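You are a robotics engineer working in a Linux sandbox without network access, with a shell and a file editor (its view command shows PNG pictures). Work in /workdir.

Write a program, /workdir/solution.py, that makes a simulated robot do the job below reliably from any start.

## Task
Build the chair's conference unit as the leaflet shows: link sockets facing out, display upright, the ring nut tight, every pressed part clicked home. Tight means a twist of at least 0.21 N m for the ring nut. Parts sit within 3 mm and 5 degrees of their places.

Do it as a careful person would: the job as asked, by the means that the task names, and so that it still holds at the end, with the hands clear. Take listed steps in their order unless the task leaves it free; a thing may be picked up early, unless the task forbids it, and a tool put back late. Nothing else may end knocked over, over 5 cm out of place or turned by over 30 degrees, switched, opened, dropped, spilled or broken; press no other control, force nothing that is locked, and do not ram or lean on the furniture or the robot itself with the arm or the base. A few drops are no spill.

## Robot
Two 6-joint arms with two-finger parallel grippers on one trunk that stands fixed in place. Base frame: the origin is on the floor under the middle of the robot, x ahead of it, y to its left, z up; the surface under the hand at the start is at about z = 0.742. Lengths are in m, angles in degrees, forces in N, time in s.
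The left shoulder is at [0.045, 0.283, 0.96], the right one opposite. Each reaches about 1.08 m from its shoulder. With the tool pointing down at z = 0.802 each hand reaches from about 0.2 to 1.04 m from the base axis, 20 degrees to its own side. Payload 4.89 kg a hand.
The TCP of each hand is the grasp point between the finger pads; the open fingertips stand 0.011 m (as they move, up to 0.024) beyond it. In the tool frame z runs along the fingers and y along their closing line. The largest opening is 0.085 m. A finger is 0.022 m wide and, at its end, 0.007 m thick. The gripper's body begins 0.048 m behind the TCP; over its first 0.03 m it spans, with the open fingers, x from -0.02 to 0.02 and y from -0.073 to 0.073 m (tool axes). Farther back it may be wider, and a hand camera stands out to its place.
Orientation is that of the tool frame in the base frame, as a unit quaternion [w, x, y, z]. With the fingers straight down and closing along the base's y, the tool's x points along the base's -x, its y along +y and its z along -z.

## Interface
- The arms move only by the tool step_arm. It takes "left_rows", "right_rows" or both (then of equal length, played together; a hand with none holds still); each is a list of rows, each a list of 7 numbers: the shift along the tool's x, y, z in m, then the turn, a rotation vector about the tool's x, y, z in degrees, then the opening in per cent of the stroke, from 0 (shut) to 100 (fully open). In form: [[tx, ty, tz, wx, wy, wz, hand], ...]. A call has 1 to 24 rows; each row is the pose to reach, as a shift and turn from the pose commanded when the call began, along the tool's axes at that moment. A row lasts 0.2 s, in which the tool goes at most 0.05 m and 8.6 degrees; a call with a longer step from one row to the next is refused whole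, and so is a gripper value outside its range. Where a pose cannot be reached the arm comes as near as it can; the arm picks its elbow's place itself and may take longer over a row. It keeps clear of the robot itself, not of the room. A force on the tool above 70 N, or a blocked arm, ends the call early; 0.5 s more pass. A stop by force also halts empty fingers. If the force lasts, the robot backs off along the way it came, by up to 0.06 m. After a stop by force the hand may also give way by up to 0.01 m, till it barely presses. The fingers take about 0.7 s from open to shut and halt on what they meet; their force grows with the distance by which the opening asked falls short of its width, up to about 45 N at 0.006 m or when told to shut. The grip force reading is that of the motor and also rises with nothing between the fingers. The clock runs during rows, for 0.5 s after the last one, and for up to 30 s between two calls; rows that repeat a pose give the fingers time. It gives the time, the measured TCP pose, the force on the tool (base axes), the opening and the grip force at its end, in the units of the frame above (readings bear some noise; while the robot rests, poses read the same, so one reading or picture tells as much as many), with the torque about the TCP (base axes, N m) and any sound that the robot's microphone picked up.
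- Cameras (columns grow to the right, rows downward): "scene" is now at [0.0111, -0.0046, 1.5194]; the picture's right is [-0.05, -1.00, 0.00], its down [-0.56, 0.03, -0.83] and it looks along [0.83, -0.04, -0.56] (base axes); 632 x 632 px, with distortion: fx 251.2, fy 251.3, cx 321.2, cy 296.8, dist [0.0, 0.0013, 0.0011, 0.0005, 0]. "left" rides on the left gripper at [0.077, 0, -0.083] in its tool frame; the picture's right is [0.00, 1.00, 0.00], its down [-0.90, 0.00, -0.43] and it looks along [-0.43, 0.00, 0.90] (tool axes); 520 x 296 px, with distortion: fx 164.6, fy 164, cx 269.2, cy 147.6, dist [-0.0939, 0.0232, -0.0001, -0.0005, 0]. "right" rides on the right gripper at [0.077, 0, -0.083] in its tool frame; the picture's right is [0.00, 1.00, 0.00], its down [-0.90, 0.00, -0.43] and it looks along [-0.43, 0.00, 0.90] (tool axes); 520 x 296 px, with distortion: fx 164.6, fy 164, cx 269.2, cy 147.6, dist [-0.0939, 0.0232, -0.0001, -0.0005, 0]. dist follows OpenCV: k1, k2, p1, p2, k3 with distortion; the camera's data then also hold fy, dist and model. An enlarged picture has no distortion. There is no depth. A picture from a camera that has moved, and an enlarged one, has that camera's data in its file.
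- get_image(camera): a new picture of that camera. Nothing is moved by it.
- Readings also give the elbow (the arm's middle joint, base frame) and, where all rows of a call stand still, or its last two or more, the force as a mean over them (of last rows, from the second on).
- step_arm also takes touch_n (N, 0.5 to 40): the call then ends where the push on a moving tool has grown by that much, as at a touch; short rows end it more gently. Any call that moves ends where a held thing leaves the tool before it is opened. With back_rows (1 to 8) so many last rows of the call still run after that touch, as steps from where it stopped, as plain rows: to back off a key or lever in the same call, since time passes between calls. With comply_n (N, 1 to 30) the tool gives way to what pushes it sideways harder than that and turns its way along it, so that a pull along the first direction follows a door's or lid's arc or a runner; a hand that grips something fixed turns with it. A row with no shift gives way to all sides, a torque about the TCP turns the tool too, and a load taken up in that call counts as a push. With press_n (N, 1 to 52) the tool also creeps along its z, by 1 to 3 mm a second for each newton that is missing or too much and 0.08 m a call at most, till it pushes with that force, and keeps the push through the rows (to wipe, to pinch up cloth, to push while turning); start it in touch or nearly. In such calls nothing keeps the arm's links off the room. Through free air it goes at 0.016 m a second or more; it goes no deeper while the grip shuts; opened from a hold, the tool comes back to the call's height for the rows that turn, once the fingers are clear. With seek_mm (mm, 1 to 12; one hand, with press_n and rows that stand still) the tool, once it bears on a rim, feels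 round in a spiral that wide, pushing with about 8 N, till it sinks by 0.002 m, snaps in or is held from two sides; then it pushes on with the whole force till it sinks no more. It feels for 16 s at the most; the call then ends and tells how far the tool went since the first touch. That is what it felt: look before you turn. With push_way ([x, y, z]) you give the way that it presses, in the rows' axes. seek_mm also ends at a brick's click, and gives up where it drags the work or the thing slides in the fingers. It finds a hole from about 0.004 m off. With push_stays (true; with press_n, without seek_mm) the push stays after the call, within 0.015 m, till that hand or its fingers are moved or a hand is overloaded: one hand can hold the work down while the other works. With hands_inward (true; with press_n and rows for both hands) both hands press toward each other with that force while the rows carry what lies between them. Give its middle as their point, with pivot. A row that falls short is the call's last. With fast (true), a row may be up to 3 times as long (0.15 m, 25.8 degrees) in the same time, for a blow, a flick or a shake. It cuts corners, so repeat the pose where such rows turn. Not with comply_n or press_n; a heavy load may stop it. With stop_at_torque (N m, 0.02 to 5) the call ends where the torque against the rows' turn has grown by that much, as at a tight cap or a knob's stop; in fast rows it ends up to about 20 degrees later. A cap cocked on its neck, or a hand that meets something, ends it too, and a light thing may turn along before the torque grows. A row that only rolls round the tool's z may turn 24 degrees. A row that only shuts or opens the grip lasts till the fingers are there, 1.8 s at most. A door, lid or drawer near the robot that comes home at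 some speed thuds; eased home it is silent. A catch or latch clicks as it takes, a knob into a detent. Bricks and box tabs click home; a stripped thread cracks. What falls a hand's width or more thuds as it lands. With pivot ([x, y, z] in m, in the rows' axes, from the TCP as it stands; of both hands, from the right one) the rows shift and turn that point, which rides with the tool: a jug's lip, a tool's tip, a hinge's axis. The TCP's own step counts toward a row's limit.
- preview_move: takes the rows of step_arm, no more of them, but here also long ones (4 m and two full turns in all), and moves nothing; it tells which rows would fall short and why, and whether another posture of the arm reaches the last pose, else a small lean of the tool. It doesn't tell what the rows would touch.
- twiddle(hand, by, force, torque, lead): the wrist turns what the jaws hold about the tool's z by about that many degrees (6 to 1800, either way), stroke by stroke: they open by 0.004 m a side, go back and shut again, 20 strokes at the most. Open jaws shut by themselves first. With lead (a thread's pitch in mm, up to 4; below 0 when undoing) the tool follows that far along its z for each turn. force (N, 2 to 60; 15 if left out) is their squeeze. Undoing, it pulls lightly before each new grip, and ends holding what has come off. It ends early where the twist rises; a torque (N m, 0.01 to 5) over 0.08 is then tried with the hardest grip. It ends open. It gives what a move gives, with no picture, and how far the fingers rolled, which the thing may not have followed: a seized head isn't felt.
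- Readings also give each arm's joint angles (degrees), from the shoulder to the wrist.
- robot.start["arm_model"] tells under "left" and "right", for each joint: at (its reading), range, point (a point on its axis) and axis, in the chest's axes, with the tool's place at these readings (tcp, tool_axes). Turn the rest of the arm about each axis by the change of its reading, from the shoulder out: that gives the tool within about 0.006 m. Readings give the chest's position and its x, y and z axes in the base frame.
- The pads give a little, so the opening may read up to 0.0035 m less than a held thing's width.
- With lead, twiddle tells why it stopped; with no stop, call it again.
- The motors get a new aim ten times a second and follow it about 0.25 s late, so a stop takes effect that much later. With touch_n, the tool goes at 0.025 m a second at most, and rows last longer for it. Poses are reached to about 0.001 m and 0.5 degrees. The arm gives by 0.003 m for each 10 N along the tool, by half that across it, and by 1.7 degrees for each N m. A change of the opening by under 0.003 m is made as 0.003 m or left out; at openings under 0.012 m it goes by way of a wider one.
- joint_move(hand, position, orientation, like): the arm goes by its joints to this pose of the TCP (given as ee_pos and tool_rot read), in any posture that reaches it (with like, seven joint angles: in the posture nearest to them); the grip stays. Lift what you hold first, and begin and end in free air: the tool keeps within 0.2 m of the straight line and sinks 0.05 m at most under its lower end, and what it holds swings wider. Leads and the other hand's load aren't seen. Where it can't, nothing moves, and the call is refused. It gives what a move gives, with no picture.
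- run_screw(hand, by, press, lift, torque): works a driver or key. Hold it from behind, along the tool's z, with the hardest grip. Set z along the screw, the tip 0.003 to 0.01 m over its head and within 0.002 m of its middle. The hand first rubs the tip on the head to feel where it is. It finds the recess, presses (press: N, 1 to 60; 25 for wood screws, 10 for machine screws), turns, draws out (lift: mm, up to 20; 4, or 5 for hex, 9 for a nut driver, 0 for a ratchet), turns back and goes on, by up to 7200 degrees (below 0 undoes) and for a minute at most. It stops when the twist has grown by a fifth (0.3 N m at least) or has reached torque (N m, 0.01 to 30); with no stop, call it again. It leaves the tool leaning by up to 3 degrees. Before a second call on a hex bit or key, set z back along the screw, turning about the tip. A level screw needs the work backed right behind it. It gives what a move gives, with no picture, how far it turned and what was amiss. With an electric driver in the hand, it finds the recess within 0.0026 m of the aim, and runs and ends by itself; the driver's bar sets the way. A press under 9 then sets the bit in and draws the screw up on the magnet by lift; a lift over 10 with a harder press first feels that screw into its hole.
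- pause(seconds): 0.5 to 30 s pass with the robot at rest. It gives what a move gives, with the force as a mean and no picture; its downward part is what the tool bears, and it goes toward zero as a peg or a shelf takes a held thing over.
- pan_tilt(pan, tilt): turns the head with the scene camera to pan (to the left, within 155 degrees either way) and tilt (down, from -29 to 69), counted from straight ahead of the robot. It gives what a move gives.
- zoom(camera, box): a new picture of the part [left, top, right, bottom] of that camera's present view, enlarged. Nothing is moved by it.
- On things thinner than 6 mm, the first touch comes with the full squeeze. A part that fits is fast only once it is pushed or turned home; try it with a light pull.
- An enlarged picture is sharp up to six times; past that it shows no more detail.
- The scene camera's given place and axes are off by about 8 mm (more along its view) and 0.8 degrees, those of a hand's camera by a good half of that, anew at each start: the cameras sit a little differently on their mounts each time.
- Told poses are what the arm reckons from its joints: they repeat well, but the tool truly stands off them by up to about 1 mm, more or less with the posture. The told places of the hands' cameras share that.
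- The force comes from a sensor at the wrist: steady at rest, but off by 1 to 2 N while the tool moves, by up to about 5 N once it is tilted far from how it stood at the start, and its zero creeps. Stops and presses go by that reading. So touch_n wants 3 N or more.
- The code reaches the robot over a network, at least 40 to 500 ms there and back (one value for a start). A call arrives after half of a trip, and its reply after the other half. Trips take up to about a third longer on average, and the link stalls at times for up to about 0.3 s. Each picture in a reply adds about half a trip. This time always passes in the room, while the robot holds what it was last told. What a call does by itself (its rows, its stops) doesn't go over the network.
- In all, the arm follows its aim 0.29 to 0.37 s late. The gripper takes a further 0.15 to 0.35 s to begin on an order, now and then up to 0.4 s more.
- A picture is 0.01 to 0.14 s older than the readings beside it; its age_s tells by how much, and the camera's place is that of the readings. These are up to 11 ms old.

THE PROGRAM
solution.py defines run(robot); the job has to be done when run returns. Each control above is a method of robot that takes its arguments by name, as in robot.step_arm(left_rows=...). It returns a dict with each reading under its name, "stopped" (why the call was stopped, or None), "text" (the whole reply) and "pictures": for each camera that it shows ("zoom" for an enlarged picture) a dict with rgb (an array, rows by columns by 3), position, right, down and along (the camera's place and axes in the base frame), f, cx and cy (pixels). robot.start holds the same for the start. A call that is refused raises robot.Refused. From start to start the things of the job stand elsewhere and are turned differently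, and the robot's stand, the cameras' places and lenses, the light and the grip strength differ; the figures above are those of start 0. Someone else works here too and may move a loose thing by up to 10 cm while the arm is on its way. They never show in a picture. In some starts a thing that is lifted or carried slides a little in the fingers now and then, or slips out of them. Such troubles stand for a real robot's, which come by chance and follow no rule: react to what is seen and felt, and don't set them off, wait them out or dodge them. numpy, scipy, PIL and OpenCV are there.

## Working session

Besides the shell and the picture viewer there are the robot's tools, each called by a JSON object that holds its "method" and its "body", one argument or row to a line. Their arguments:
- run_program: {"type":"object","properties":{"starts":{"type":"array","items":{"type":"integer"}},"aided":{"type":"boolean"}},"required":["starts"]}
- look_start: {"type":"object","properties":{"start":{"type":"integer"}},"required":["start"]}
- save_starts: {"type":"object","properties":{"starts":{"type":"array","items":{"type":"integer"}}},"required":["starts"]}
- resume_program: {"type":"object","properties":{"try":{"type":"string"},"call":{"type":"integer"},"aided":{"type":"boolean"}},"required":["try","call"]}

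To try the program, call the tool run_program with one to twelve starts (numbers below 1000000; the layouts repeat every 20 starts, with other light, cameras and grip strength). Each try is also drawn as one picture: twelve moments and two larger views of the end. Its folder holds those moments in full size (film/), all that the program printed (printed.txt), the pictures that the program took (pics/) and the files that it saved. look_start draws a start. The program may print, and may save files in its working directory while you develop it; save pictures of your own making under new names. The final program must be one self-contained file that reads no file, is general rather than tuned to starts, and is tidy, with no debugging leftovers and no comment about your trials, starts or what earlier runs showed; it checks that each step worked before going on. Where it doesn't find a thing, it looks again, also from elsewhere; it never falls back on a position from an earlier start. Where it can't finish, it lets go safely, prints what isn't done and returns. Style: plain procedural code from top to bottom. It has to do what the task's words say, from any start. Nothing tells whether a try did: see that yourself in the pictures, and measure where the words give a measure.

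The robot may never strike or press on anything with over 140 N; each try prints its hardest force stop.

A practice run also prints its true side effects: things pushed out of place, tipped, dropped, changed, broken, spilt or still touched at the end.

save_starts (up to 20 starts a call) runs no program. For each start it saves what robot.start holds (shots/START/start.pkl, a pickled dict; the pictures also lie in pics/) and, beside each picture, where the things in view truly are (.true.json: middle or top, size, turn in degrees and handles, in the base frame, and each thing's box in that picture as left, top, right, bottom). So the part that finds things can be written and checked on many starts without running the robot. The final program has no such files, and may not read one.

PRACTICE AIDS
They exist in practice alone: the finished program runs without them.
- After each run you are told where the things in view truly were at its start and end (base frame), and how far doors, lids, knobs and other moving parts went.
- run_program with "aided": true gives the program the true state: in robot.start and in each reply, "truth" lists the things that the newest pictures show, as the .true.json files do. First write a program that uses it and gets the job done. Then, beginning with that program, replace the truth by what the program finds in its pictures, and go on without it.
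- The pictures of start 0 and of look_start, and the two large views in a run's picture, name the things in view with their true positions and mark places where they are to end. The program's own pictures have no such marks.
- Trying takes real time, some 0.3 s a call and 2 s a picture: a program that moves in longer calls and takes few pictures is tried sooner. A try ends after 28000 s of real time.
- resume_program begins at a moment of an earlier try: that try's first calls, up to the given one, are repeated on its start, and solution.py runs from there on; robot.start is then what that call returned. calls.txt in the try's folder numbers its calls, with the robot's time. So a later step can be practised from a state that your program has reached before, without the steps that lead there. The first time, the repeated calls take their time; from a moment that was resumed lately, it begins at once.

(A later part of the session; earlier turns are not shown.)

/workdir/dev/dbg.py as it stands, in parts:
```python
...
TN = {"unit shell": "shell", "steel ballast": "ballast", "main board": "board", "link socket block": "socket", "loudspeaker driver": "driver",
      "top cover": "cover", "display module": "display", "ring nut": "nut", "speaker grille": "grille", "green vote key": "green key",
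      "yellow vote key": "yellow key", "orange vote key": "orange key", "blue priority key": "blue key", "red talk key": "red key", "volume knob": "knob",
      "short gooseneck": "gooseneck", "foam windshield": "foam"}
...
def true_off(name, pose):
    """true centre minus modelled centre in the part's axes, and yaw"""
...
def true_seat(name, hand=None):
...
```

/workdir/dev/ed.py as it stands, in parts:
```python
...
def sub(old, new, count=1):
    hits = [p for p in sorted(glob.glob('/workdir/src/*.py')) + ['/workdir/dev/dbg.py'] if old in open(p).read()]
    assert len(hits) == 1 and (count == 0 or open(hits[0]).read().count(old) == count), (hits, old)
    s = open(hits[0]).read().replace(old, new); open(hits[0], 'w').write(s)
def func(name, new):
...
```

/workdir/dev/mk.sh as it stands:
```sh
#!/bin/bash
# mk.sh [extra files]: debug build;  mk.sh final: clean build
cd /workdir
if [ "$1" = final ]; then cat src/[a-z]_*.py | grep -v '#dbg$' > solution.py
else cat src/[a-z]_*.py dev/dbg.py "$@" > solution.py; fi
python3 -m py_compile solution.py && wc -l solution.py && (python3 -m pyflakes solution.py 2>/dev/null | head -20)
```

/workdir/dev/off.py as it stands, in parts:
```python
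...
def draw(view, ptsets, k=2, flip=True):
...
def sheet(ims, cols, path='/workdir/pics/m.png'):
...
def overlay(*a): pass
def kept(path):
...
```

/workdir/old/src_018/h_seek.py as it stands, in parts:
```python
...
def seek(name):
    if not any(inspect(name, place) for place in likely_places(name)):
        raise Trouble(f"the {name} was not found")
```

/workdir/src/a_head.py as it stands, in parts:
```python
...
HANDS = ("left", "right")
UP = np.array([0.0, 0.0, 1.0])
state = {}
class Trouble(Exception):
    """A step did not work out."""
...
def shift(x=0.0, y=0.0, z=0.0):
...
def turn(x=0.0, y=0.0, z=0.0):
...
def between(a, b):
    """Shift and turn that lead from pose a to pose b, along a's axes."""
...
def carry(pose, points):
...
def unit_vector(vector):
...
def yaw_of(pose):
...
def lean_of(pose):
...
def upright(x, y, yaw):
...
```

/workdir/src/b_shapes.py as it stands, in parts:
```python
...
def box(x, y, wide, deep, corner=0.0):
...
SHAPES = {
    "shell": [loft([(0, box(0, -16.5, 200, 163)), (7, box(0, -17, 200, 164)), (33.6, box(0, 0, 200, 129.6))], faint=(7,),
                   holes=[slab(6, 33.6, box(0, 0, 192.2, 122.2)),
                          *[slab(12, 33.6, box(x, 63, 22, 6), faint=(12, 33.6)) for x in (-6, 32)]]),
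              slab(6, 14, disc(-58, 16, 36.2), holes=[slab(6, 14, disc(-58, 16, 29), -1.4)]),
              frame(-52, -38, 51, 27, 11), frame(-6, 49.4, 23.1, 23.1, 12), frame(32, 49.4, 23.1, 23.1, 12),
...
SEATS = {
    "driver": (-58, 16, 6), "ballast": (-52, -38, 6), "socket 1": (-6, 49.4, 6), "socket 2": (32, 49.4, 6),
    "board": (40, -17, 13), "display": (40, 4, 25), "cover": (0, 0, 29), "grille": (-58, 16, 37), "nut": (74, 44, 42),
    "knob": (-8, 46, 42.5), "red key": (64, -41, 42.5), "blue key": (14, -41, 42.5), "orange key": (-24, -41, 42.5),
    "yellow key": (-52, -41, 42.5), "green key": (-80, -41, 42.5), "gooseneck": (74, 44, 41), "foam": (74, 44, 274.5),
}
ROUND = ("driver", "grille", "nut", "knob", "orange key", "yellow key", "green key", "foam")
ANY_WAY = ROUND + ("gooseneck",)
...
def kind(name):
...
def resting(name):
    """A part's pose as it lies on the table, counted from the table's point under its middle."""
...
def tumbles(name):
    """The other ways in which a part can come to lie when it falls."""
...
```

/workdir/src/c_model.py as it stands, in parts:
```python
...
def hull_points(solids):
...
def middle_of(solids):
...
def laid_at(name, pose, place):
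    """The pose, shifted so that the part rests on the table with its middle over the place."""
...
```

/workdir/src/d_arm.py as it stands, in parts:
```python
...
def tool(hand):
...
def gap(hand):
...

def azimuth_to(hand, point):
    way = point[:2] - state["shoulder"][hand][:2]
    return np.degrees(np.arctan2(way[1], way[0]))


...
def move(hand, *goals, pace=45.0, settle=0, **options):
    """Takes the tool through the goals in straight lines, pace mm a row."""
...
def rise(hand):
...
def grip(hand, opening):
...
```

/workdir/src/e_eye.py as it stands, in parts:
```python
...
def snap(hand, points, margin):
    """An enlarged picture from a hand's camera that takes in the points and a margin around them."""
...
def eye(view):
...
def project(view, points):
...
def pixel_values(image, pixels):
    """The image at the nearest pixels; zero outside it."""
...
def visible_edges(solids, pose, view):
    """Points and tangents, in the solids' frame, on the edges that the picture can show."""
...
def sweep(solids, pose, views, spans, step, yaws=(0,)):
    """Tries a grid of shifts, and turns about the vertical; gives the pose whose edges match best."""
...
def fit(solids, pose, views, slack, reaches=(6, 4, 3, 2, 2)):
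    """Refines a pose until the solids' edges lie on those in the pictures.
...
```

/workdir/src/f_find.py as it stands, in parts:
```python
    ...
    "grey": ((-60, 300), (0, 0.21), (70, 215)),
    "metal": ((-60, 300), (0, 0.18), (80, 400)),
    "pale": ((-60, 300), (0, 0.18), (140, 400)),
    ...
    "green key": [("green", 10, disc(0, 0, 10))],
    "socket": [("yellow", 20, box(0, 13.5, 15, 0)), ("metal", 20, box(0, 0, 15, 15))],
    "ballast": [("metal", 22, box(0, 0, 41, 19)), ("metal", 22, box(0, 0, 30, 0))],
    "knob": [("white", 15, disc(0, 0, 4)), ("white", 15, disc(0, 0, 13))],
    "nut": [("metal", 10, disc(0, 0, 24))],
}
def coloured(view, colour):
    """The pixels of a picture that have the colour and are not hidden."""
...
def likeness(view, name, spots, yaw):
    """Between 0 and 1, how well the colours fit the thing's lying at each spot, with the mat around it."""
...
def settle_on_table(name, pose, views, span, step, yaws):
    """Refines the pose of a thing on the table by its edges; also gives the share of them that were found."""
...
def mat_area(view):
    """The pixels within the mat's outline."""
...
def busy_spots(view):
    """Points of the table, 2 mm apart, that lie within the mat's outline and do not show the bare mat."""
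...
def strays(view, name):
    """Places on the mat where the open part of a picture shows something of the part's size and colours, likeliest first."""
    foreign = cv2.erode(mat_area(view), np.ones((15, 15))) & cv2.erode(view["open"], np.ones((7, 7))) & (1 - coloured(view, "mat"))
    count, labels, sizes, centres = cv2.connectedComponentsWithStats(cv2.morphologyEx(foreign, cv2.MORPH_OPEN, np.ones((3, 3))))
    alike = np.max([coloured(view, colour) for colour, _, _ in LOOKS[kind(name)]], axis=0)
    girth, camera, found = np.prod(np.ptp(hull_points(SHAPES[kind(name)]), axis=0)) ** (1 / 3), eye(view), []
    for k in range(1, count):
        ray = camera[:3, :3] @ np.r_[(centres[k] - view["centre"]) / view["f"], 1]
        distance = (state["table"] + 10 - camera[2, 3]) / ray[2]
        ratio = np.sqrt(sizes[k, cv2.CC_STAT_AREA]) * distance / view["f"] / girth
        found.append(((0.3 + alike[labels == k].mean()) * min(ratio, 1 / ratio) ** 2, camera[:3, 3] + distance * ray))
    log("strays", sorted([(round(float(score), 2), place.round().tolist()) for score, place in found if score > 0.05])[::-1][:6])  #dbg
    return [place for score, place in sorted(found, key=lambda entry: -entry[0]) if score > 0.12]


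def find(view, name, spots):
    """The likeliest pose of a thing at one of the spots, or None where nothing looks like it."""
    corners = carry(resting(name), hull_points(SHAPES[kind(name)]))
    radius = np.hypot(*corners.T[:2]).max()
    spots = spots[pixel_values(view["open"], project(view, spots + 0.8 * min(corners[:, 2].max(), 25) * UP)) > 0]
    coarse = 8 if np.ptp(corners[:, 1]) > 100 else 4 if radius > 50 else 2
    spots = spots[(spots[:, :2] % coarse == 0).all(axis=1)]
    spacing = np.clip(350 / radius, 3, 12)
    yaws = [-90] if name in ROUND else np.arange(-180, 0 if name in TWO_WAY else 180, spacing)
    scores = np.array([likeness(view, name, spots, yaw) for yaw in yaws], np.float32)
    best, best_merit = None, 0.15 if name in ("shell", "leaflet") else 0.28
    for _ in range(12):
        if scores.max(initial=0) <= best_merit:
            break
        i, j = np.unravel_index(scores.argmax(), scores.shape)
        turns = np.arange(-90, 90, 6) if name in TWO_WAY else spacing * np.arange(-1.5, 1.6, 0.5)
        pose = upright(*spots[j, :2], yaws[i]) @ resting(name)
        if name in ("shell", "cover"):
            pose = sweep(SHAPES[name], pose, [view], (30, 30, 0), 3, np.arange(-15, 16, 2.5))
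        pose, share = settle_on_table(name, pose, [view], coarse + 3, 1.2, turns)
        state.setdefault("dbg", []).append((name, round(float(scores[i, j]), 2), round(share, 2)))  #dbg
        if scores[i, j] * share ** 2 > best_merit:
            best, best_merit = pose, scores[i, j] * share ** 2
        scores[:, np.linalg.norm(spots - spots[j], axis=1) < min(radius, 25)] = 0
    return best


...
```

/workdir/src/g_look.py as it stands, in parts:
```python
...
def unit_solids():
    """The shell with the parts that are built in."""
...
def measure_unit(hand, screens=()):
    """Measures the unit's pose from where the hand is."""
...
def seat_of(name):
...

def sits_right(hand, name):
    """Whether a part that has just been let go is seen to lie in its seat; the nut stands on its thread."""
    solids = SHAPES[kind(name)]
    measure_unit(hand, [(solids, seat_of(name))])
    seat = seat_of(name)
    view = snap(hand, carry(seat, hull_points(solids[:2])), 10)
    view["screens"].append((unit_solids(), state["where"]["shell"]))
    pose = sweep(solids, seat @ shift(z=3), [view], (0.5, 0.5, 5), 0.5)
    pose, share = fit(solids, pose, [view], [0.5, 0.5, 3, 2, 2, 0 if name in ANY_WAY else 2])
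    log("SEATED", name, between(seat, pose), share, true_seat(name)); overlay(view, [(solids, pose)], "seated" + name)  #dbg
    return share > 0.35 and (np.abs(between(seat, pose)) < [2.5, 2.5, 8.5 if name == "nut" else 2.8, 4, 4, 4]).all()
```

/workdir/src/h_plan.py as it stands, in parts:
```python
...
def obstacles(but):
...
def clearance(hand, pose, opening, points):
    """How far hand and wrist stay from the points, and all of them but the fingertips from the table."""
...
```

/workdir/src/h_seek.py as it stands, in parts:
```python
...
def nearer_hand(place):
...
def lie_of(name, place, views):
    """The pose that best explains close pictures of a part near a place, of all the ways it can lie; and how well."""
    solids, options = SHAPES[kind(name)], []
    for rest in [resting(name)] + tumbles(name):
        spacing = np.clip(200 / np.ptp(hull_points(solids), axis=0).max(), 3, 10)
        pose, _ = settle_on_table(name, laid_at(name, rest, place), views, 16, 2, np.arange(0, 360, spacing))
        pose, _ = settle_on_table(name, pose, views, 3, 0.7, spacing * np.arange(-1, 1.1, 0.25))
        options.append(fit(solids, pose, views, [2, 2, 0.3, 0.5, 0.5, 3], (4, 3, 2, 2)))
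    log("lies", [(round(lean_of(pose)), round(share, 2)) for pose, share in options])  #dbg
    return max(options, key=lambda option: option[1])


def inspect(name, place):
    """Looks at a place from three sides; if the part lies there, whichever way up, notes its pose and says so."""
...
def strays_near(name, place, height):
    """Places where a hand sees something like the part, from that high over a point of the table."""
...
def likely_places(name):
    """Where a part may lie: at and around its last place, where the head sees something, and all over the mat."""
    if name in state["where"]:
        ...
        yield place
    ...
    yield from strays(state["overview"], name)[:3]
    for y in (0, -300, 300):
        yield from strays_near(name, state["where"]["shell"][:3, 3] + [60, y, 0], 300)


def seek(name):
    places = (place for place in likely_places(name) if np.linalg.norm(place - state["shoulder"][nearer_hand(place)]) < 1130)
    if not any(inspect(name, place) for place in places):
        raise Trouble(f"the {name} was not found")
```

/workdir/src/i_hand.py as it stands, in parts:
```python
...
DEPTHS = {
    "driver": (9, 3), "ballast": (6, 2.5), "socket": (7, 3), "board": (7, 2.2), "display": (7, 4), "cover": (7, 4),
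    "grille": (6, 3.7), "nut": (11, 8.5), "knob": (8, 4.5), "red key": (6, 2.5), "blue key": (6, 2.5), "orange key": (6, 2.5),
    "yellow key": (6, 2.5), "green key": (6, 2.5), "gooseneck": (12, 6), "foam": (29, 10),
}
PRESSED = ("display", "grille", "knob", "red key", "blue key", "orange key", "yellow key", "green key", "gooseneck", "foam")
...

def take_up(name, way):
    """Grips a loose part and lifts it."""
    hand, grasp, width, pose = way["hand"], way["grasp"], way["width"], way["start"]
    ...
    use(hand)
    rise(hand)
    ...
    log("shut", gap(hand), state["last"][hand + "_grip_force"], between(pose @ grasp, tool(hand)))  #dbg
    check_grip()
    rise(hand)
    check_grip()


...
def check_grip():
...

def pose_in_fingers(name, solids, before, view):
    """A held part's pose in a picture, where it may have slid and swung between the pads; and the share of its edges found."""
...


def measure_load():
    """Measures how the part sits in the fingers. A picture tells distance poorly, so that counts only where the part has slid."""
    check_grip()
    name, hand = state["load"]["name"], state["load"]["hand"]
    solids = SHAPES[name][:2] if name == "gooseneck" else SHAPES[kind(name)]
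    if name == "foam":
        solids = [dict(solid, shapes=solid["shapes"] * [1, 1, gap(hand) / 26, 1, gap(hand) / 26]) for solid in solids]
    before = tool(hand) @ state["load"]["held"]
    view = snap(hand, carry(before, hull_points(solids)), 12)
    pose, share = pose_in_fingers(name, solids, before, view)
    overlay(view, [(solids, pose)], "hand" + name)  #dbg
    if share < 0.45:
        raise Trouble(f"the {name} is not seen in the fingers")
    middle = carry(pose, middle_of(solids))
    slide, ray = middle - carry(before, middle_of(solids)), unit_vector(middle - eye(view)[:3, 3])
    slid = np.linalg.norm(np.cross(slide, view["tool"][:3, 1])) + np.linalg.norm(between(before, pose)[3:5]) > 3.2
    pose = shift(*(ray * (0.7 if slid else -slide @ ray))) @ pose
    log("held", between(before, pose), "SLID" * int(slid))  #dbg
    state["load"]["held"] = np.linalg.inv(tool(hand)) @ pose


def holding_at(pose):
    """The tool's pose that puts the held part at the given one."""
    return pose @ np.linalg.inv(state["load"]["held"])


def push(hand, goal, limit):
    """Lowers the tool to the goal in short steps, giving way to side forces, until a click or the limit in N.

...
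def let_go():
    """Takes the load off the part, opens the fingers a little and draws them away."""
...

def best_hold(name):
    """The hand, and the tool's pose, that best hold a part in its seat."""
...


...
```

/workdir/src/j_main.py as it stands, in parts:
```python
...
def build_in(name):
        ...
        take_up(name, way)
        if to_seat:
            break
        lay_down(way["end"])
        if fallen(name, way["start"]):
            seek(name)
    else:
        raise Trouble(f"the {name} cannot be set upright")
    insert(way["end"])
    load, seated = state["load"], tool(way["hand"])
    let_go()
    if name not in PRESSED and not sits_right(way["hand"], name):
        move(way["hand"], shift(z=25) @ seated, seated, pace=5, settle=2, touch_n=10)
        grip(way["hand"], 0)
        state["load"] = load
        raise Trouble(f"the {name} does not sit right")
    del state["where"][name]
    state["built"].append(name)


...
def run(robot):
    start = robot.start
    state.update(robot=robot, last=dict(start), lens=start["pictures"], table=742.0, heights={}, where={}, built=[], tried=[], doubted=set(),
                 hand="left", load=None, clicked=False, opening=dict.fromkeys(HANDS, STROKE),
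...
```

View /workdir/pics/m.png

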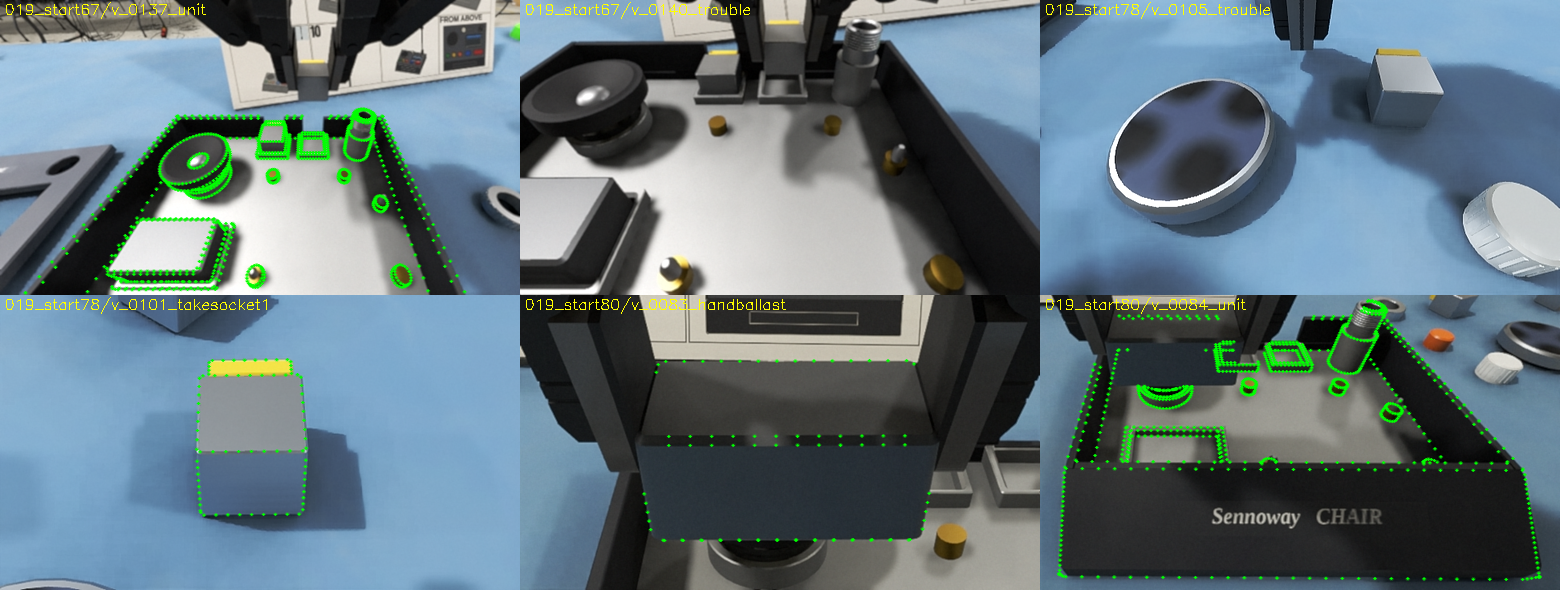

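```bash
cd /workdir && export OMP_NUM_THREADS=1 OPENBLAS_NUM_THREADS=1 && grep "TAKE socket 2" runs/019*/log.txt | cut -c6-90; grep -A1 -m1 "TROUBLE" runs/019_start67/log.txt | cut -c1-700; awk '$1>=186 && $1<=200' runs/019_start67/log.txt | cut -c1-120; python3 - <<'E'
exec(open('/workdir/dev/off.py').read())
v, items, truth = kept('runs/019_start67/v_0140_trouble.pkl')
p = v['tool'] @ state['load']['held']; print(between(seat_of('socket 2'), p), clearance('left', v['tool'], 22, obstacles('socket 2')))
a = draw(dict(v, rgb=(255 * (v['rgb'] / 255.) ** 0.45).astype(np.uint8)), [], 4)[:600, 500:1600]
v, items, truth = kept(sorted(glob.glob('runs/019_start67/v_*things.pkl'))[0]); u, w = project(v, np.array([931, 219, 753.])).astype(int)
b = cv2.resize(v['rgb'][w - 75:w + 75, u - 60:u + 60, ::-1], None, fx=4, fy=4, interpolation=cv2.INTER_CUBIC)
cv2.imwrite('pics/m.png', np.hstack([a, b]))
E
```

```text
019_start63/log.txt: 172  291.1 TAKE socket 2 right 7 35 35 11.44
019_start67/log.txt: 127  266.5 TAKE socket 2 left 5 25 25 3.64
019_start67/log.txt: 179  356.2 TAKE socket 2 left 4 20 20 4.27
019_start73/log.txt: 117  228.6 TAKE socket 2 right 5 25 25 4.45
019_start74/log.txt: 117  209.9 TAKE socket 2 right 4 20 20 2.99
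019_start77/log.txt: 118  221.0 TAKE socket 2 left 4 20 20 2.83
019_start78/log.txt: 189  352.1 TAKE socket 2 left 5 25 25 5.76
019_start79/log.txt: 117  241.2 TAKE socket 2 right 5 25 25 3.99
019_start82/log.txt: 117  192.5 TAKE socket 2 left 4 20 20 4.82
 139  288.2 TROUBLE the left arm was stopped: stopped in row 4 (left hand): the force on the tool changed by as much as was asked; the commanded pose now lies on the row's line, as far along as the tool got
 140  288.2 TRUTH [('shell', [0.825, 0.383, 0.768], [0.742, 0.795], -82.0), ('ballast', [0.797, 0.43, 0.759], [0.748, 0.77], -82.0), ('board', [0.627, 0.536, 0.751], [0.742, 0.76], -49.0), ('socket', [0.897, 0.359, 0.778], [0.768, 0.789], -82.0), ('socket', [0.892, 0.398, 0.758], [0.748, 0.769], -82.0), ('driver', [0.849, 0.445, 0.763], [0.748, 0.778], -32.0), ('cover', [0.777, 0.629, 0.753], [0.742, 0.764], -73.0), ('display', [0.529, 0.654, 0.749], [0.742, 0.756], -99.0), ('nut', [0.858, 0.205, 0.747], [0.742, 0.752], -63.0), ('grille', [0.827, 0.131, 0.749], [0.742, 0.756], -74.0), ('green key', [0.8, 0.197, 0.748], [0.742, 0.754], -46.0), ('yellow key', [0.739, 0.099, 0.748], [0.742, 0.7
 188  392.4 in hand [-0.52  0.42  0.25 -0.64 -0.21 -0.  ] 0.89 T[ 1.2 -0.2 -0.5] top 1.1 yaw -0
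 188  392.4 held [-0.53  0.17  0.42 -0.64 -0.21 -0.  ]
 189  392.4 unit [-0.41 -1.01 -1.76 -0.02 -0.01  0.12] 0.80
 191  397.3   push [0.08 0.54 9.89] [ 0.2  0.2 -0.4] [-0.08 -0.54 -0.39]
 192  398.6   push [0.38 0.04 5.79] [ 0.1  1.2 -0.1] [-0.4  -0.2  -0.29]
 193  399.9   push [0.18 0.34 1.39] [ 0.1  2.  -1. ] [-0.31 -0.51  0.11]
 194  401.2   push [0.28 0.34 0.79] [-0.7  0.8  4.8] [-0.47 -0.62 -3.29]
 195  402.5   push [0.38 0.24 0.79] [-2.1  1.  10.1] [-0.74 -0.32 -6.57]
 195  402.5 peck 0 0.79 
 199  407.8 unit [-0.15  0.04 -0.02 -0.   -0.    0.08] 0.79
 200  407.8 SEATED socket 2 [ 0.09  0.4   0.66  0.93  0.06 -0.34] 0.88 T[1.7 0.2 0.4] top 1.0 yaw -0
 200  407.8 TAKE board left 0 0 0 0.05
[ 1.7   0.51 20.91  0.63 -0.24 -0.29] 6.180201244518017
```

View /workdir/pics/m.png

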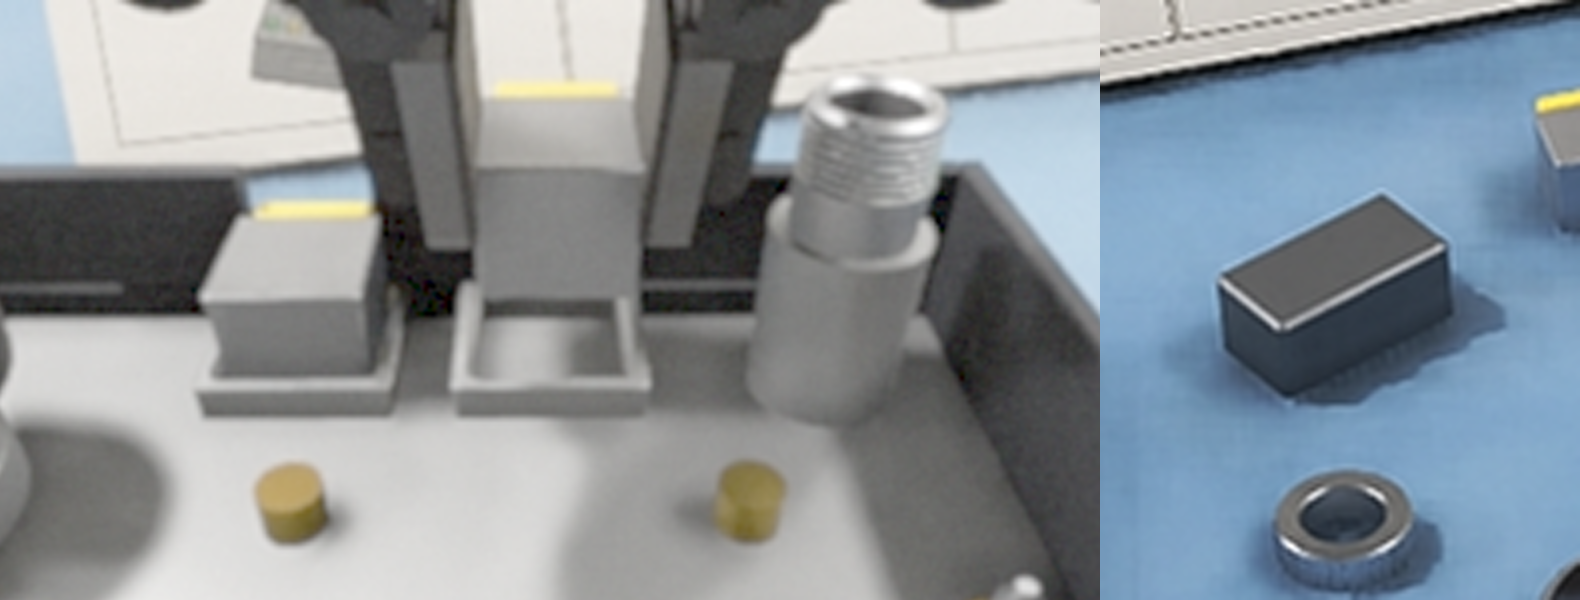

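```bash
cd /workdir && export OMP_NUM_THREADS=1 OPENBLAS_NUM_THREADS=1 && grep -c "def pose_in_fingers" src/i_hand.py && python3 - <<'E'
exec(open('dev/ed.py').read())
func('pose_in_fingers', '')
func('measure_load', '''
def measure_load():
    """Measures how the part sits in the fingers, but for its distance, which a picture tells poorly.

    A part that has slid since the picture before has to be put down and gripped anew.
    """
    check_grip()
    load = state["load"]
    name, hand = load["name"], load["hand"]
    solids = SHAPES[name][:2] if name == "gooseneck" else SHAPES[kind(name)]
    if name == "foam":
        solids = [dict(solid, shapes=solid["shapes"] * [1, 1, gap(hand) / 26, 1, gap(hand) / 26]) for solid in solids]
    before = tool(hand) @ load.get("seen", load["held"])
    view = snap(hand, carry(before, hull_points(solids)), 12)
    start = before if "seen" in load else sweep(solids, before, [view], (2.5, 2.5, 0), 0.5)
    pose, share = fit(solids, start, [view], [2, 2, 2, 1.5, 1.5, 0 if name in ROUND else 1], (10, 6, 4, 3, 2, 2))
    middle = carry(pose, middle_of(solids))
    ray = unit_vector(middle - eye(view)[:3, 3])
    slide = np.linalg.norm(np.cross(middle - carry(before, middle_of(solids)), ray))
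    swing = abs(between(before, pose)[3:] @ before[:3, :3].T @ tool(hand)[:3, 1])
    log("in hand" if "seen" in load else "gripped", between(before, pose), share, "slide", slide, swing, true_off(name, tool(hand) @ load["held"])); overlay(view, [(solids, pose)], ("hand" if "seen" in load else "grip") + name)  #dbg
    slid = "seen" in load and (slide > 1.3 or swing > 2.2 or share < load["share"] - 0.22)
    if share < 0.36 or slid and state["slides"].count(name) < 2:
        state["slides"].append(name)
        raise Trouble(f"the {name} has slid in the fingers")
    farther = (middle - carry(tool(hand) @ load["held"], middle_of(solids))) @ ray
    load.update(seen=np.linalg.inv(tool(hand)) @ pose, share=share, held=np.linalg.inv(tool(hand)) @ shift(*(-farther * ray)) @ pose)
''')
sub('''    check_grip()
    rise(hand)
    check_grip()
''', '''    if to_seat:
        measure_load()
    check_grip()
    rise(hand)
    check_grip()
''')
sub('''def take_up(name, way):''', '''def take_up(name, way, to_seat):''')
sub('''        take_up(name, way)
''', '''        take_up(name, way, to_seat)
''')
sub('tried=[], doubted=set(),', 'tried=[], slides=[], doubted=set(),')
func('sits_right', '''
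def sits_right(hand, name, highest):
    """Whether a part is seen to stand straight in its seat, at most that far above it."""
    solids, seat = SHAPES[name][:2] if name == "gooseneck" else SHAPES[kind(name)], seat_of(name)
    view = snap(hand, carry(seat, hull_points(solids)), 10)
    view["screens"].append((unit_solids(), state["where"]["shell"]))
    pose = sweep(solids, seat @ shift(z=3), [view], (0.5, 0.5, 5), 0.5)
    pose, share = fit(solids, pose, [view], [0.5, 0.5, 3, 2, 2, 0 if name in ANY_WAY else 2])
    log("SEATED", name, between(seat, pose), share, true_seat(name)); overlay(view, [(solids, pose)], "seated" + name)  #dbg
    return share > 0.35 and (np.abs(between(seat, pose)) < [2.5, 2.5, highest, 4, 4, 4]).all()
''')
sub('''    load, seated = state["load"], tool(way["hand"])
    let_go()
    if name not in PRESSED and not sits_right(way["hand"], name):
        move(way["hand"], shift(z=25) @ seated, seated, pace=5, settle=2, touch_n=10)
        grip(way["hand"], 0)
        state["load"] = load
        raise Trouble(f"the {name} does not sit right")
''', '''    leave_in_seat()
''')
sub('''def best_hold(name):''', '''def leave_in_seat():
    """Lets go of a part that has been set in. Unless it has clicked it is looked at, and held again where it sits wrongly."""
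    load = state["load"]
    name, hand, seated = load["name"], load["hand"], tool(load["hand"])
    if name in PRESSED and not state["clicked"]:
        move(hand, seated, pace=10, settle=2)
        if name != "foam" and not sits_right(hand, name, DEPTHS[name][1] + 3):
            raise Trouble(f"the {name} does not sit right")
    let_go()
    if name not in PRESSED:
        measure_unit(hand, [(SHAPES[kind(name)], seat_of(name))])
        if not sits_right(hand, name, 8.5 if name == "nut" else 2.8):
            move(hand, shift(z=25) @ seated, seated, pace=5, settle=2, touch_n=10)
            grip(hand, 0)
            state["load"] = load
            raise Trouble(f"the {name} does not sit right")


def best_hold(name):''')
sub('''        options.append(fit(solids, pose, views, [2, 2, 0.3, 0.5, 0.5, 3], (4, 3, 2, 2)))
''', '''        pose, _ = fit(solids, pose, views, [2, 2, 0.3, 0.5, 0.5, 3], (4, 3, 2, 2))
        options.append((pose, np.mean([fit(solids, pose, [view], [0.6, 0.6, 0.3, 0.2, 0.2, 0.3])[1] for view in views])))
''')
sub('''    "metal": (''', '''    "steel": ((-60, 300), (0, 0.2), (40, 400)),
    "metal": (''')
sub('''    "ballast": [("metal", 22, box(0, 0, 41, 19)), ("metal", 22, box(0, 0, 30, 0))],''', '''    "ballast": [("steel", 22, box(0, 0, 41, 19)), ("steel", 22, box(0, 0, 30, 0))],''')
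sub('''("metal", 20, box(0, 0, 15, 15))''', '''("steel", 20, box(0, 0, 15, 15))''')
sub('''    "nut": [("metal", 10''', '''    "nut": [("steel", 10''')
E
cat > dev/t25.py <<'E'
exec(open('/workdir/dev/off.py').read())
exec([l for l in open('/workdir/dev/dbg.py').read().split('DBG = ')][0])
L = []
def log(*a): L.append(a)
for p0 in sys.argv[1:]:
    vs = [kept(p) for p in sorted(glob.glob(p0.replace('ins0', 'ins?')))]
    name = [n for n in SEATS if p0.endswith('ins0' + n.replace(' ', '') + '.pkl')][0]
    pose = vs[0][1][0][1]; place = carry(pose, middle_of(SHAPES[kind(name)]))
    ts = [(round(float(np.linalg.norm(1000 * np.array(t['centre']) - place))), t.get('tilt')) for t in vs[0][2] or [] if TN.get(t['name']) == kind(name)]
    pose, share = lie_of(name, place, [v[0] for v in vs])
    print(p0[14:23], name, min(ts, default=None), ' '.join('%d:%.2f' % e for e in L[-1][1]), flush=True)
E
(python3 dev/t25.py runs/018_start8[01]/v_*ins0* $(ls runs/019_start67/v_*ins0* | head -9) > /tmp/a.txt & python3 dev/t25.py runs/018_start85/v_*ins0* $(ls runs/019_start7*/v_*ins0* | sed -n '1~3p') > /tmp/b.txt; wait); cat /tmp/a.txt /tmp/b.txt
```

```text
1
80/v_0067 driver (2, 66) 0:0.14 65:0.75 180:0.17
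80/v_0091 driver (1, 180) 0:0.17 65:0.22 180:0.94
80/v_0108 driver (1, 180) 0:0.22 65:0.21 180:0.95
80/v_0118 driver (1131, 180) 0:0.33 65:0.24 180:0.29
80/v_0134 driver (1, 180) 0:0.22 65:0.20 180:0.95
80/v_0160 driver (1, 66) 0:0.27 65:0.88 180:0.19
80/v_0184 driver (3, 0) 0:0.91 65:0.28 180:0.18
80/v_0221 knob (2, 90) 0:0.37 90:0.87 180:0.31
80/v_0249 knob (1, 180) 0:0.93 90:0.42 180:0.81
80/v_0267 knob (2, 180) 0:0.97 90:0.45 180:0.83
80/v_0297 knob (1, 90) 0:0.44 90:0.84 180:0.39
80/v_0327 knob (1, 0) 0:0.95 90:0.36 180:0.56
81/v_0058 socket 1 (1, 0) 0:0.85 90:0.34 90:0.50 90:0.29 90:0.42 180:0.72
81/v_0089 red key (1, 0) 0:0.75 90:0.34 90:0.25 180:0.42
81/v_0117 red key (1, 90) 0:0.37 90:0.54 90:0.23 180:0.29
81/v_0144 red key (0, 180) 0:0.65 90:0.43 90:0.33 180:0.92
81/v_0172 red key (1, 90) 0:0.37 90:0.94 90:0.36 180:0.26
81/v_0199 red key (0, 180) 0:0.61 90:0.41 90:0.34 180:0.93
81/v_0236 nut (1, 90) 0:0.26 90:0.52
81/v_0254 nut (1, 90) 0:0.27 90:0.66
81/v_0282 nut (0, 0) 0:0.83 90:0.22
81/v_0300 nut (0, 0) 0:0.80 90:0.18
67/v_0084 ballast (2, 0) 0:0.88 90:0.28 90:0.21
67/v_0179 socket 2 (2, 0) 0:0.71 90:0.26 90:0.45 90:0.23 90:0.36 180:0.64
67/v_0309 nut (1, 180) 0:0.70 90:0.23
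67/v_0320 nut (1, 180) 0:0.66 90:0.24
67/v_0331 nut (1, 180) 0:0.66 90:0.25
67/v_0342 nut (1, 180) 0:0.69 90:0.25
67/v_0364 nut (1, 180) 0:0.68 90:0.21
67/v_0465 knob (2, 0) 0:0.93 90:0.42 180:0.56
67/v_0476 knob (2, 0) 0:0.92 90:0.38 180:0.54
85/v_0065 grille (1, 90) 0:0.21 90:0.60 180:0.15
85/v_0089 grille (0, 180) 0:0.59 90:0.22 180:0.67
85/v_0106 grille (1176, 180) 0:0.18 90:0.20 180:0.27
85/v_0114 grille (0, 180) 0:0.55 90:0.18 180:0.67
85/v_0138 grille (31, 0) 0:0.61 90:0.25 180:0.41
85/v_0147 grille (1240, 0) 0:0.19 90:0.24 180:0.28
85/v_0155 grille (97, 0) 0:0.10 90:0.19 180:0.10
85/v_0162 grille (1189, 0) 0:0.05 90:0.10 180:0.07
85/v_0174 grille (1, 0) 0:0.94 90:0.23 179:0.59
85/v_0210 foam None 0:0.18 90:0.77
85/v_0236 foam None 0:0.25 90:0.32
85/v_0245 foam None 0:0.43 90:0.41
85/v_0254 foam None 0:0.16 90:0.16
85/v_0269 foam None 0:0.25 90:0.29
85/v_0289 foam None 0:0.25 90:0.35
85/v_0298 foam None 0:0.30 90:0.33
85/v_0308 foam None 0:0.41 90:0.44
85/v_0317 foam None 0:0.17 90:0.13
85/v_0332 foam None 0:0.22 90:0.29
85/v_0374 blue key (0, 90) 0:0.30 90:0.85 90:0.50 180:0.30
85/v_0401 blue key (1, 180) 0:0.59 90:0.43 90:0.37 180:0.86
85/v_0419 blue key (1, 180) 0:0.49 90:0.41 90:0.35 180:0.87
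85/v_0449 blue key (1, 90) 0:0.29 90:0.81 90:0.45 180:0.27
85/v_0476 blue key (1, 0) 0:0.90 90:0.32 90:0.29 180:0.52
74/v_0324 knob (1, 0) 0:0.97 90:0.40 180:0.58
74/v_0357 knob (240, 0) 0:0.09 90:0.16 180:0.09
74/v_0404 knob (240, 0) 0:0.14 90:0.14 180:0.09
74/v_0592 foam None 0:1.00 90:0.22
78/v_0189 socket 2 (1, 0) 0:0.82 90:0.45 90:0.58 90:0.36 90:0.62 180:0.70
```

```bash
cd /workdir && export OMP_NUM_THREADS=1 OPENBLAS_NUM_THREADS=1 && python3 - <<'E'
exec(open('dev/ed.py').read())
func('lie_of', '''
def lie_of(name, place, views):
    """The pose that explains most edges in close pictures of a part near a place, of all the ways it can lie; and its share."""
    solids, options = SHAPES[kind(name)], []
    spacing = np.clip(200 / np.ptp(hull_points(solids), axis=0).max(), 3, 10)
    for rest in [flip @ rest for rest in [resting(name)] + tumbles(name) for flip in (turn(), turn(z=180))]:
        pose, _ = settle_on_table(name, laid_at(name, rest, place), views, 16, 2, np.arange(0, 180, spacing))
        pose, _ = settle_on_table(name, pose, views, 3, 0.7, spacing * np.arange(-1, 1.1, 0.25))
        pose, _ = fit(solids, pose, views, [2, 2, 0.3, 0.5, 0.5, 3], (4, 3, 2, 2))
        share = np.mean([fit(solids, pose, [view], [0.6, 0.6, 0.3, 0.2, 0.2, 0.3])[1] for view in views])
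        options.append(((share - 0.5) * sum(len(visible_edges(solids, pose, view)[0]) for view in views), pose, share))
    log("lies", [(round(lean_of(pose)), round(float(share), 2), round(merit)) for merit, pose, share in sorted(options, key=lambda o: -o[0])[:4]])  #dbg
    return max(options, key=lambda option: option[0])[1:]
''')
E
sed -i "s/'%d:%.2f' % e/'%d:%.2f(%d)' % e/" dev/t25.py; a=runs/018_start80; b=runs/018_start81; c=runs/018_start85
(python3 dev/t25.py $a/v_*ins0knob* $b/v_*ins0{sock,red}* runs/019_start{67,78}/v_*ins0sock* > /tmp/a.txt & (python3 dev/t25.py $c/v_0{065,089,114,174}_ins0* $c/v_0210_ins0* $c/v_*ins0blue*;  python3 dev/t19.py $(for d in runs/019*; do ls $d/v_*things.pkl 2>/dev/null| head -1; done) | sed 's/shell.*miss/miss/') > /tmp/b.txt; wait); cat /tmp/a.txt /tmp/b.txt; dev/mk.sh
```

```text
80/v_0221 knob (2, 90) 90:0.87(81) 90:0.79(39) 0:0.37(-24) 0:0.37(-24)
80/v_0249 knob (1, 180) 180:0.81(94) 180:0.81(92) 0:0.93(77) 0:0.93(76)
80/v_0267 knob (2, 180) 180:0.83(99) 180:0.83(98) 0:0.97(84) 0:0.97(84)
80/v_0297 knob (1, 90) 90:0.84(77) 90:0.75(44) 0:0.47(-5) 0:0.44(-11)
80/v_0327 knob (1, 0) 0:0.95(80) 0:0.95(80) 180:0.56(17) 180:0.56(17)
81/v_0058 socket 1 (1, 0) 0:0.85(105) 180:0.72(55) 0:0.58(25) 180:0.58(24)
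81/v_0089 red key (1, 0) 0:0.75(81) 0:0.75(81) 180:0.42(-32) 180:0.42(-32)
81/v_0117 red key (1, 90) 90:0.89(105) 90:0.54(16) 0:0.37(-42) 0:0.37(-42)
81/v_0144 red key (0, 180) 180:0.92(167) 180:0.92(167) 0:0.65(49) 0:0.65(49)
81/v_0172 red key (1, 90) 90:0.91(128) 90:0.55(18) 0:0.37(-41) 0:0.37(-41)
81/v_0199 red key (0, 180) 180:0.92(163) 180:0.92(163) 0:0.61(33) 0:0.61(33)
67/v_0179 socket 2 (2, 0) 0:0.72(66) 180:0.64(38) 180:0.47(-10) 0:0.46(-12)
78/v_0127 socket 1 (2, 0) 0:0.89(122) 180:0.86(87) 180:0.70(60) 0:0.69(59)
78/v_0189 socket 2 (1, 0) 0:0.82(96) 180:0.70(52) 0:0.64(41) 180:0.65(40)
85/v_0065 grille (1, 90) 90:0.60(45) 90:0.40(-60) 180:0.15(-147) 180:0.15(-147)
85/v_0089 grille (0, 180) 180:0.67(75) 180:0.67(75) 0:0.59(57) 0:0.59(57)
85/v_0114 grille (0, 180) 180:0.67(75) 180:0.67(75) 0:0.55(31) 0:0.55(31)
85/v_0174 grille (1, 0) 0:0.94(277) 0:0.94(277) 179:0.59(38) 179:0.59(38)
85/v_0210 foam None 90:0.77(77) 90:0.47(-7) 0:0.19(-69) 0:0.18(-70)
85/v_0374 blue key (0, 90) 90:0.85(110) 90:0.52(5) 90:0.50(1) 90:0.50(-1)
85/v_0401 blue key (1, 180) 180:0.86(113) 180:0.86(113) 0:0.59(24) 0:0.59(24)
85/v_0419 blue key (1, 180) 180:0.87(114) 180:0.87(114) 0:0.49(-4) 0:0.49(-4)
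85/v_0449 blue key (1, 90) 90:0.81(91) 90:0.52(6) 90:0.45(-15) 90:0.33(-45)
85/v_0476 blue key (1, 0) 0:0.90(105) 0:0.90(105) 180:0.52(5) 180:0.52(5)
019_start63/v_0080_things.pkl miss [] diff [] [('grille', 0.66), ('yellow key', 0.71)] drv 0.86 5s
019_start67/v_0052_things.pkl miss ['ballast'] diff [] [('ballast', 0.12), ('leaflet', 0.53)] drv 0.83 8s
019_start68/v_0052_things.pkl miss [] diff [] [('red key', 0.59), ('leaflet', 0.62)] drv 0.79 8s
019_start73/v_0052_things.pkl miss [] diff [] [('grille', 0.61), ('leaflet', 0.66)] drv 0.79 6s
019_start74/v_0052_things.pkl miss [] diff [] [('red key', 0.55), ('driver', 0.59)] drv 0.59 6s
019_start76/v_0053_things.pkl miss [] diff [] [('leaflet', 0.55), ('grille', 0.62)] drv 0.86 6s
019_start77/v_0052_things.pkl miss [] diff [] [('leaflet', 0.36), ('blue key', 0.52)] drv 0.88 6s
019_start78/v_0052_things.pkl miss [] diff [] [('leaflet', 0.51), ('grille', 0.59)] drv 0.88 5s
019_start79/v_0053_things.pkl miss [] diff [] [('leaflet', 0.62), ('grille', 0.64)] drv 0.77 4s
019_start80/v_0053_things.pkl miss [] diff [] [('leaflet', 0.59), ('grille', 0.62)] drv 0.79 4s
019_start82/v_0051_things.pkl miss [] diff [] [('red key', 0.61), ('blue key', 0.61)] drv 0.81 6s
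1697 solution.py
```

```bash
cd /workdir && export OMP_NUM_THREADS=1 OPENBLAS_NUM_THREADS=1 && python3 - <<'E'
exec(open('/workdir/dev/off.py').read())
v, items, truth = kept('runs/019_start67/v_0052_things.pkl')
u, w = project(v, np.array([931, 219, 764.])).astype(int); coloured(v, 'mat'); print(v['hsv'][w, u], v['open'][w, u], state['table'])
sp = np.array([[x, y, state['table']] for x in range(924, 940, 2) for y in range(212, 228, 2)])
print([round(likeness(v, 'ballast', sp, y).max(), 2) for y in (-60, -48, -36)])
print(settle_on_table('ballast', upright(931, 219, -44), [v], 5, 1.2, np.arange(-90, 90, 6))[1])
spots = busy_spots(v); spots = spots[pixel_values(v['open'], project(v, spots + 17 * UP)) > 0]; sc = likeness(v, 'ballast', spots, -48); print(len(spots), spots[sc > 0.9][::60][:12].astype(int).tolist())
sheet([cv2.resize((v['rgb'] * (0.4 + 0.6 * mat_area(v)[..., None])).astype(np.uint8)[:, :, ::-1], None, fx=0.5, fy=0.5)], 1)
E
```

```text
[ 1.22  0.02 99.31] 1 743.4760800972981
[np.float64(0.94), np.float64(1.0), np.float64(1.0)]
0.9924812030075187
15804 [[928, 218, 743]]
```

View /workdir/pics/m.png

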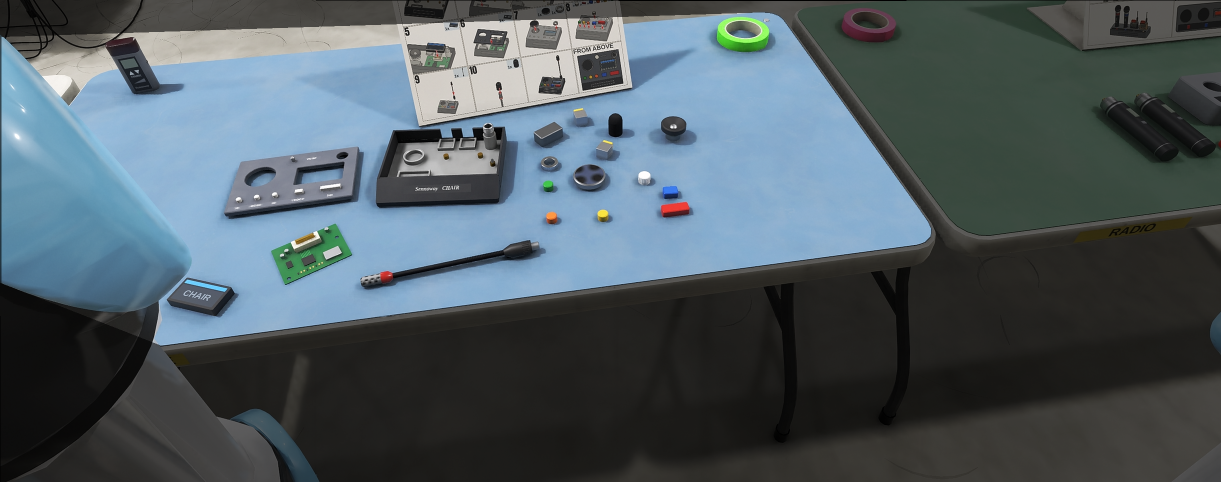

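```bash
cd /workdir && export OMP_NUM_THREADS=1 OPENBLAS_NUM_THREADS=1 && python3 - <<'E'
exec(open('/workdir/dev/off.py').read())
v, items, truth = kept('runs/019_start67/v_0052_things.pkl')
_s = settle_on_table
def settle_on_table(name, pose, *a):
    r = _s(name, pose, *a); print(pose[:2, 3], round(yaw_of(pose)), '->', r[0][:2, 3], round(yaw_of(r[0])), round(r[1], 2)); return r
print(find(v, 'ballast', busy_spots(v)) is not None, state['dbg'])
E
```

```text
[1198.  626.] -84 -> [1201.87  621.29] -78 0.27
[1192.  652.] -84 -> [1194.14  651.62] -78 0.24
[1186.  678.] -84 -> [1187.27  676.67] -78 0.25
[1178.  702.] -84 -> [1179.11  707.4 ] -78 0.28
[1172.  728.] -84 -> [1173.01  731.36] -78 0.24
[1164.  752.] -84 -> [1165.78  757.16] -68 0.34
[1158.  778.] -84 -> [1161.7   773.23] -78 0.24
[1152.  804.] -84 -> [1155.02  799.57] -78 0.28
[1144.  828.] -84 -> [1146.24  832.48] -72 0.21
[1138.  854.] -84 -> [1141.82  849.11] -72 0.23
[1132.  880.] -84 -> [1133.08  883.03] -78 0.24
[1126.  906.] -84 -> [1127.22  903.81] -72 0.25
False [('ballast', 1.0, 0.27), ('ballast', 1.0, 0.24), ('ballast', 1.0, 0.25), ('ballast', 1.0, 0.28), ('ballast', 1.0, 0.24), ('ballast', 1.0, 0.34), ('ballast', 1.0, 0.24), ('ballast', 1.0, 0.28), ('ballast', 1.0, 0.21), ('ballast', 1.0, 0.23), ('ballast', 1.0, 0.24), ('ballast', 1.0, 0.25)]
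```

```bash
cd /workdir && export OMP_NUM_THREADS=1 OPENBLAS_NUM_THREADS=1 && python3 - <<'E'
exec(open('dev/ed.py').read())
sub('''def azimuth_to(hand, point):''', '''def within_reach(points):
    return np.min([np.linalg.norm(points - state["shoulder"][hand], axis=-1) for hand in HANDS], axis=0) < 1130


def azimuth_to(hand, point):''')
sub('''    spots = spots[(spots[:, :2] % coarse == 0).all(axis=1)]''', '''    spots = spots[(spots[:, :2] % coarse == 0).all(axis=1) & (within_reach(spots) | (name == "leaflet"))]''')
sub('''    for _ in range(12):
        if scores.max''', '''    for _ in range(20):
        if scores.max''')
sub('''    places = (place for place in likely_places(name) if np.linalg.norm(place - state["shoulder"][nearer_hand(place)]) < 1130)
    if not any(inspect(name, place) for place in places):''', '''    if not any(inspect(name, place) for place in likely_places(name) if within_reach(place)):''')
sub('''    for y in (0, -300, 300):
        yield from strays_near(name, state["where"]["shell"][:3, 3] + [60, y, 0], 300)''', '''    for offset in [(x, y, 0) for x in (60, -200) for y in (0, -300, 300)]:
        yield from strays_near(name, state["where"]["shell"][:3, 3] + offset, 300)''')
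sub('''if score > 0.12]''', '''if score > 0.12 and within_reach(place)]''')
sub(''' for place in likely_places(name) if within_reach(place)):''', ''' for place in likely_places(name)):''')
E
python3 dev/t19.py runs/019_start67/v_0052_things.pkl | sed 's/shell.*miss/miss/'; dev/mk.sh
```

```text
019_start67/v_0052_things.pkl miss [] diff [] [('leaflet', 0.53), ('blue key', 0.61)] drv 0.83 7s
1700 solution.py
```

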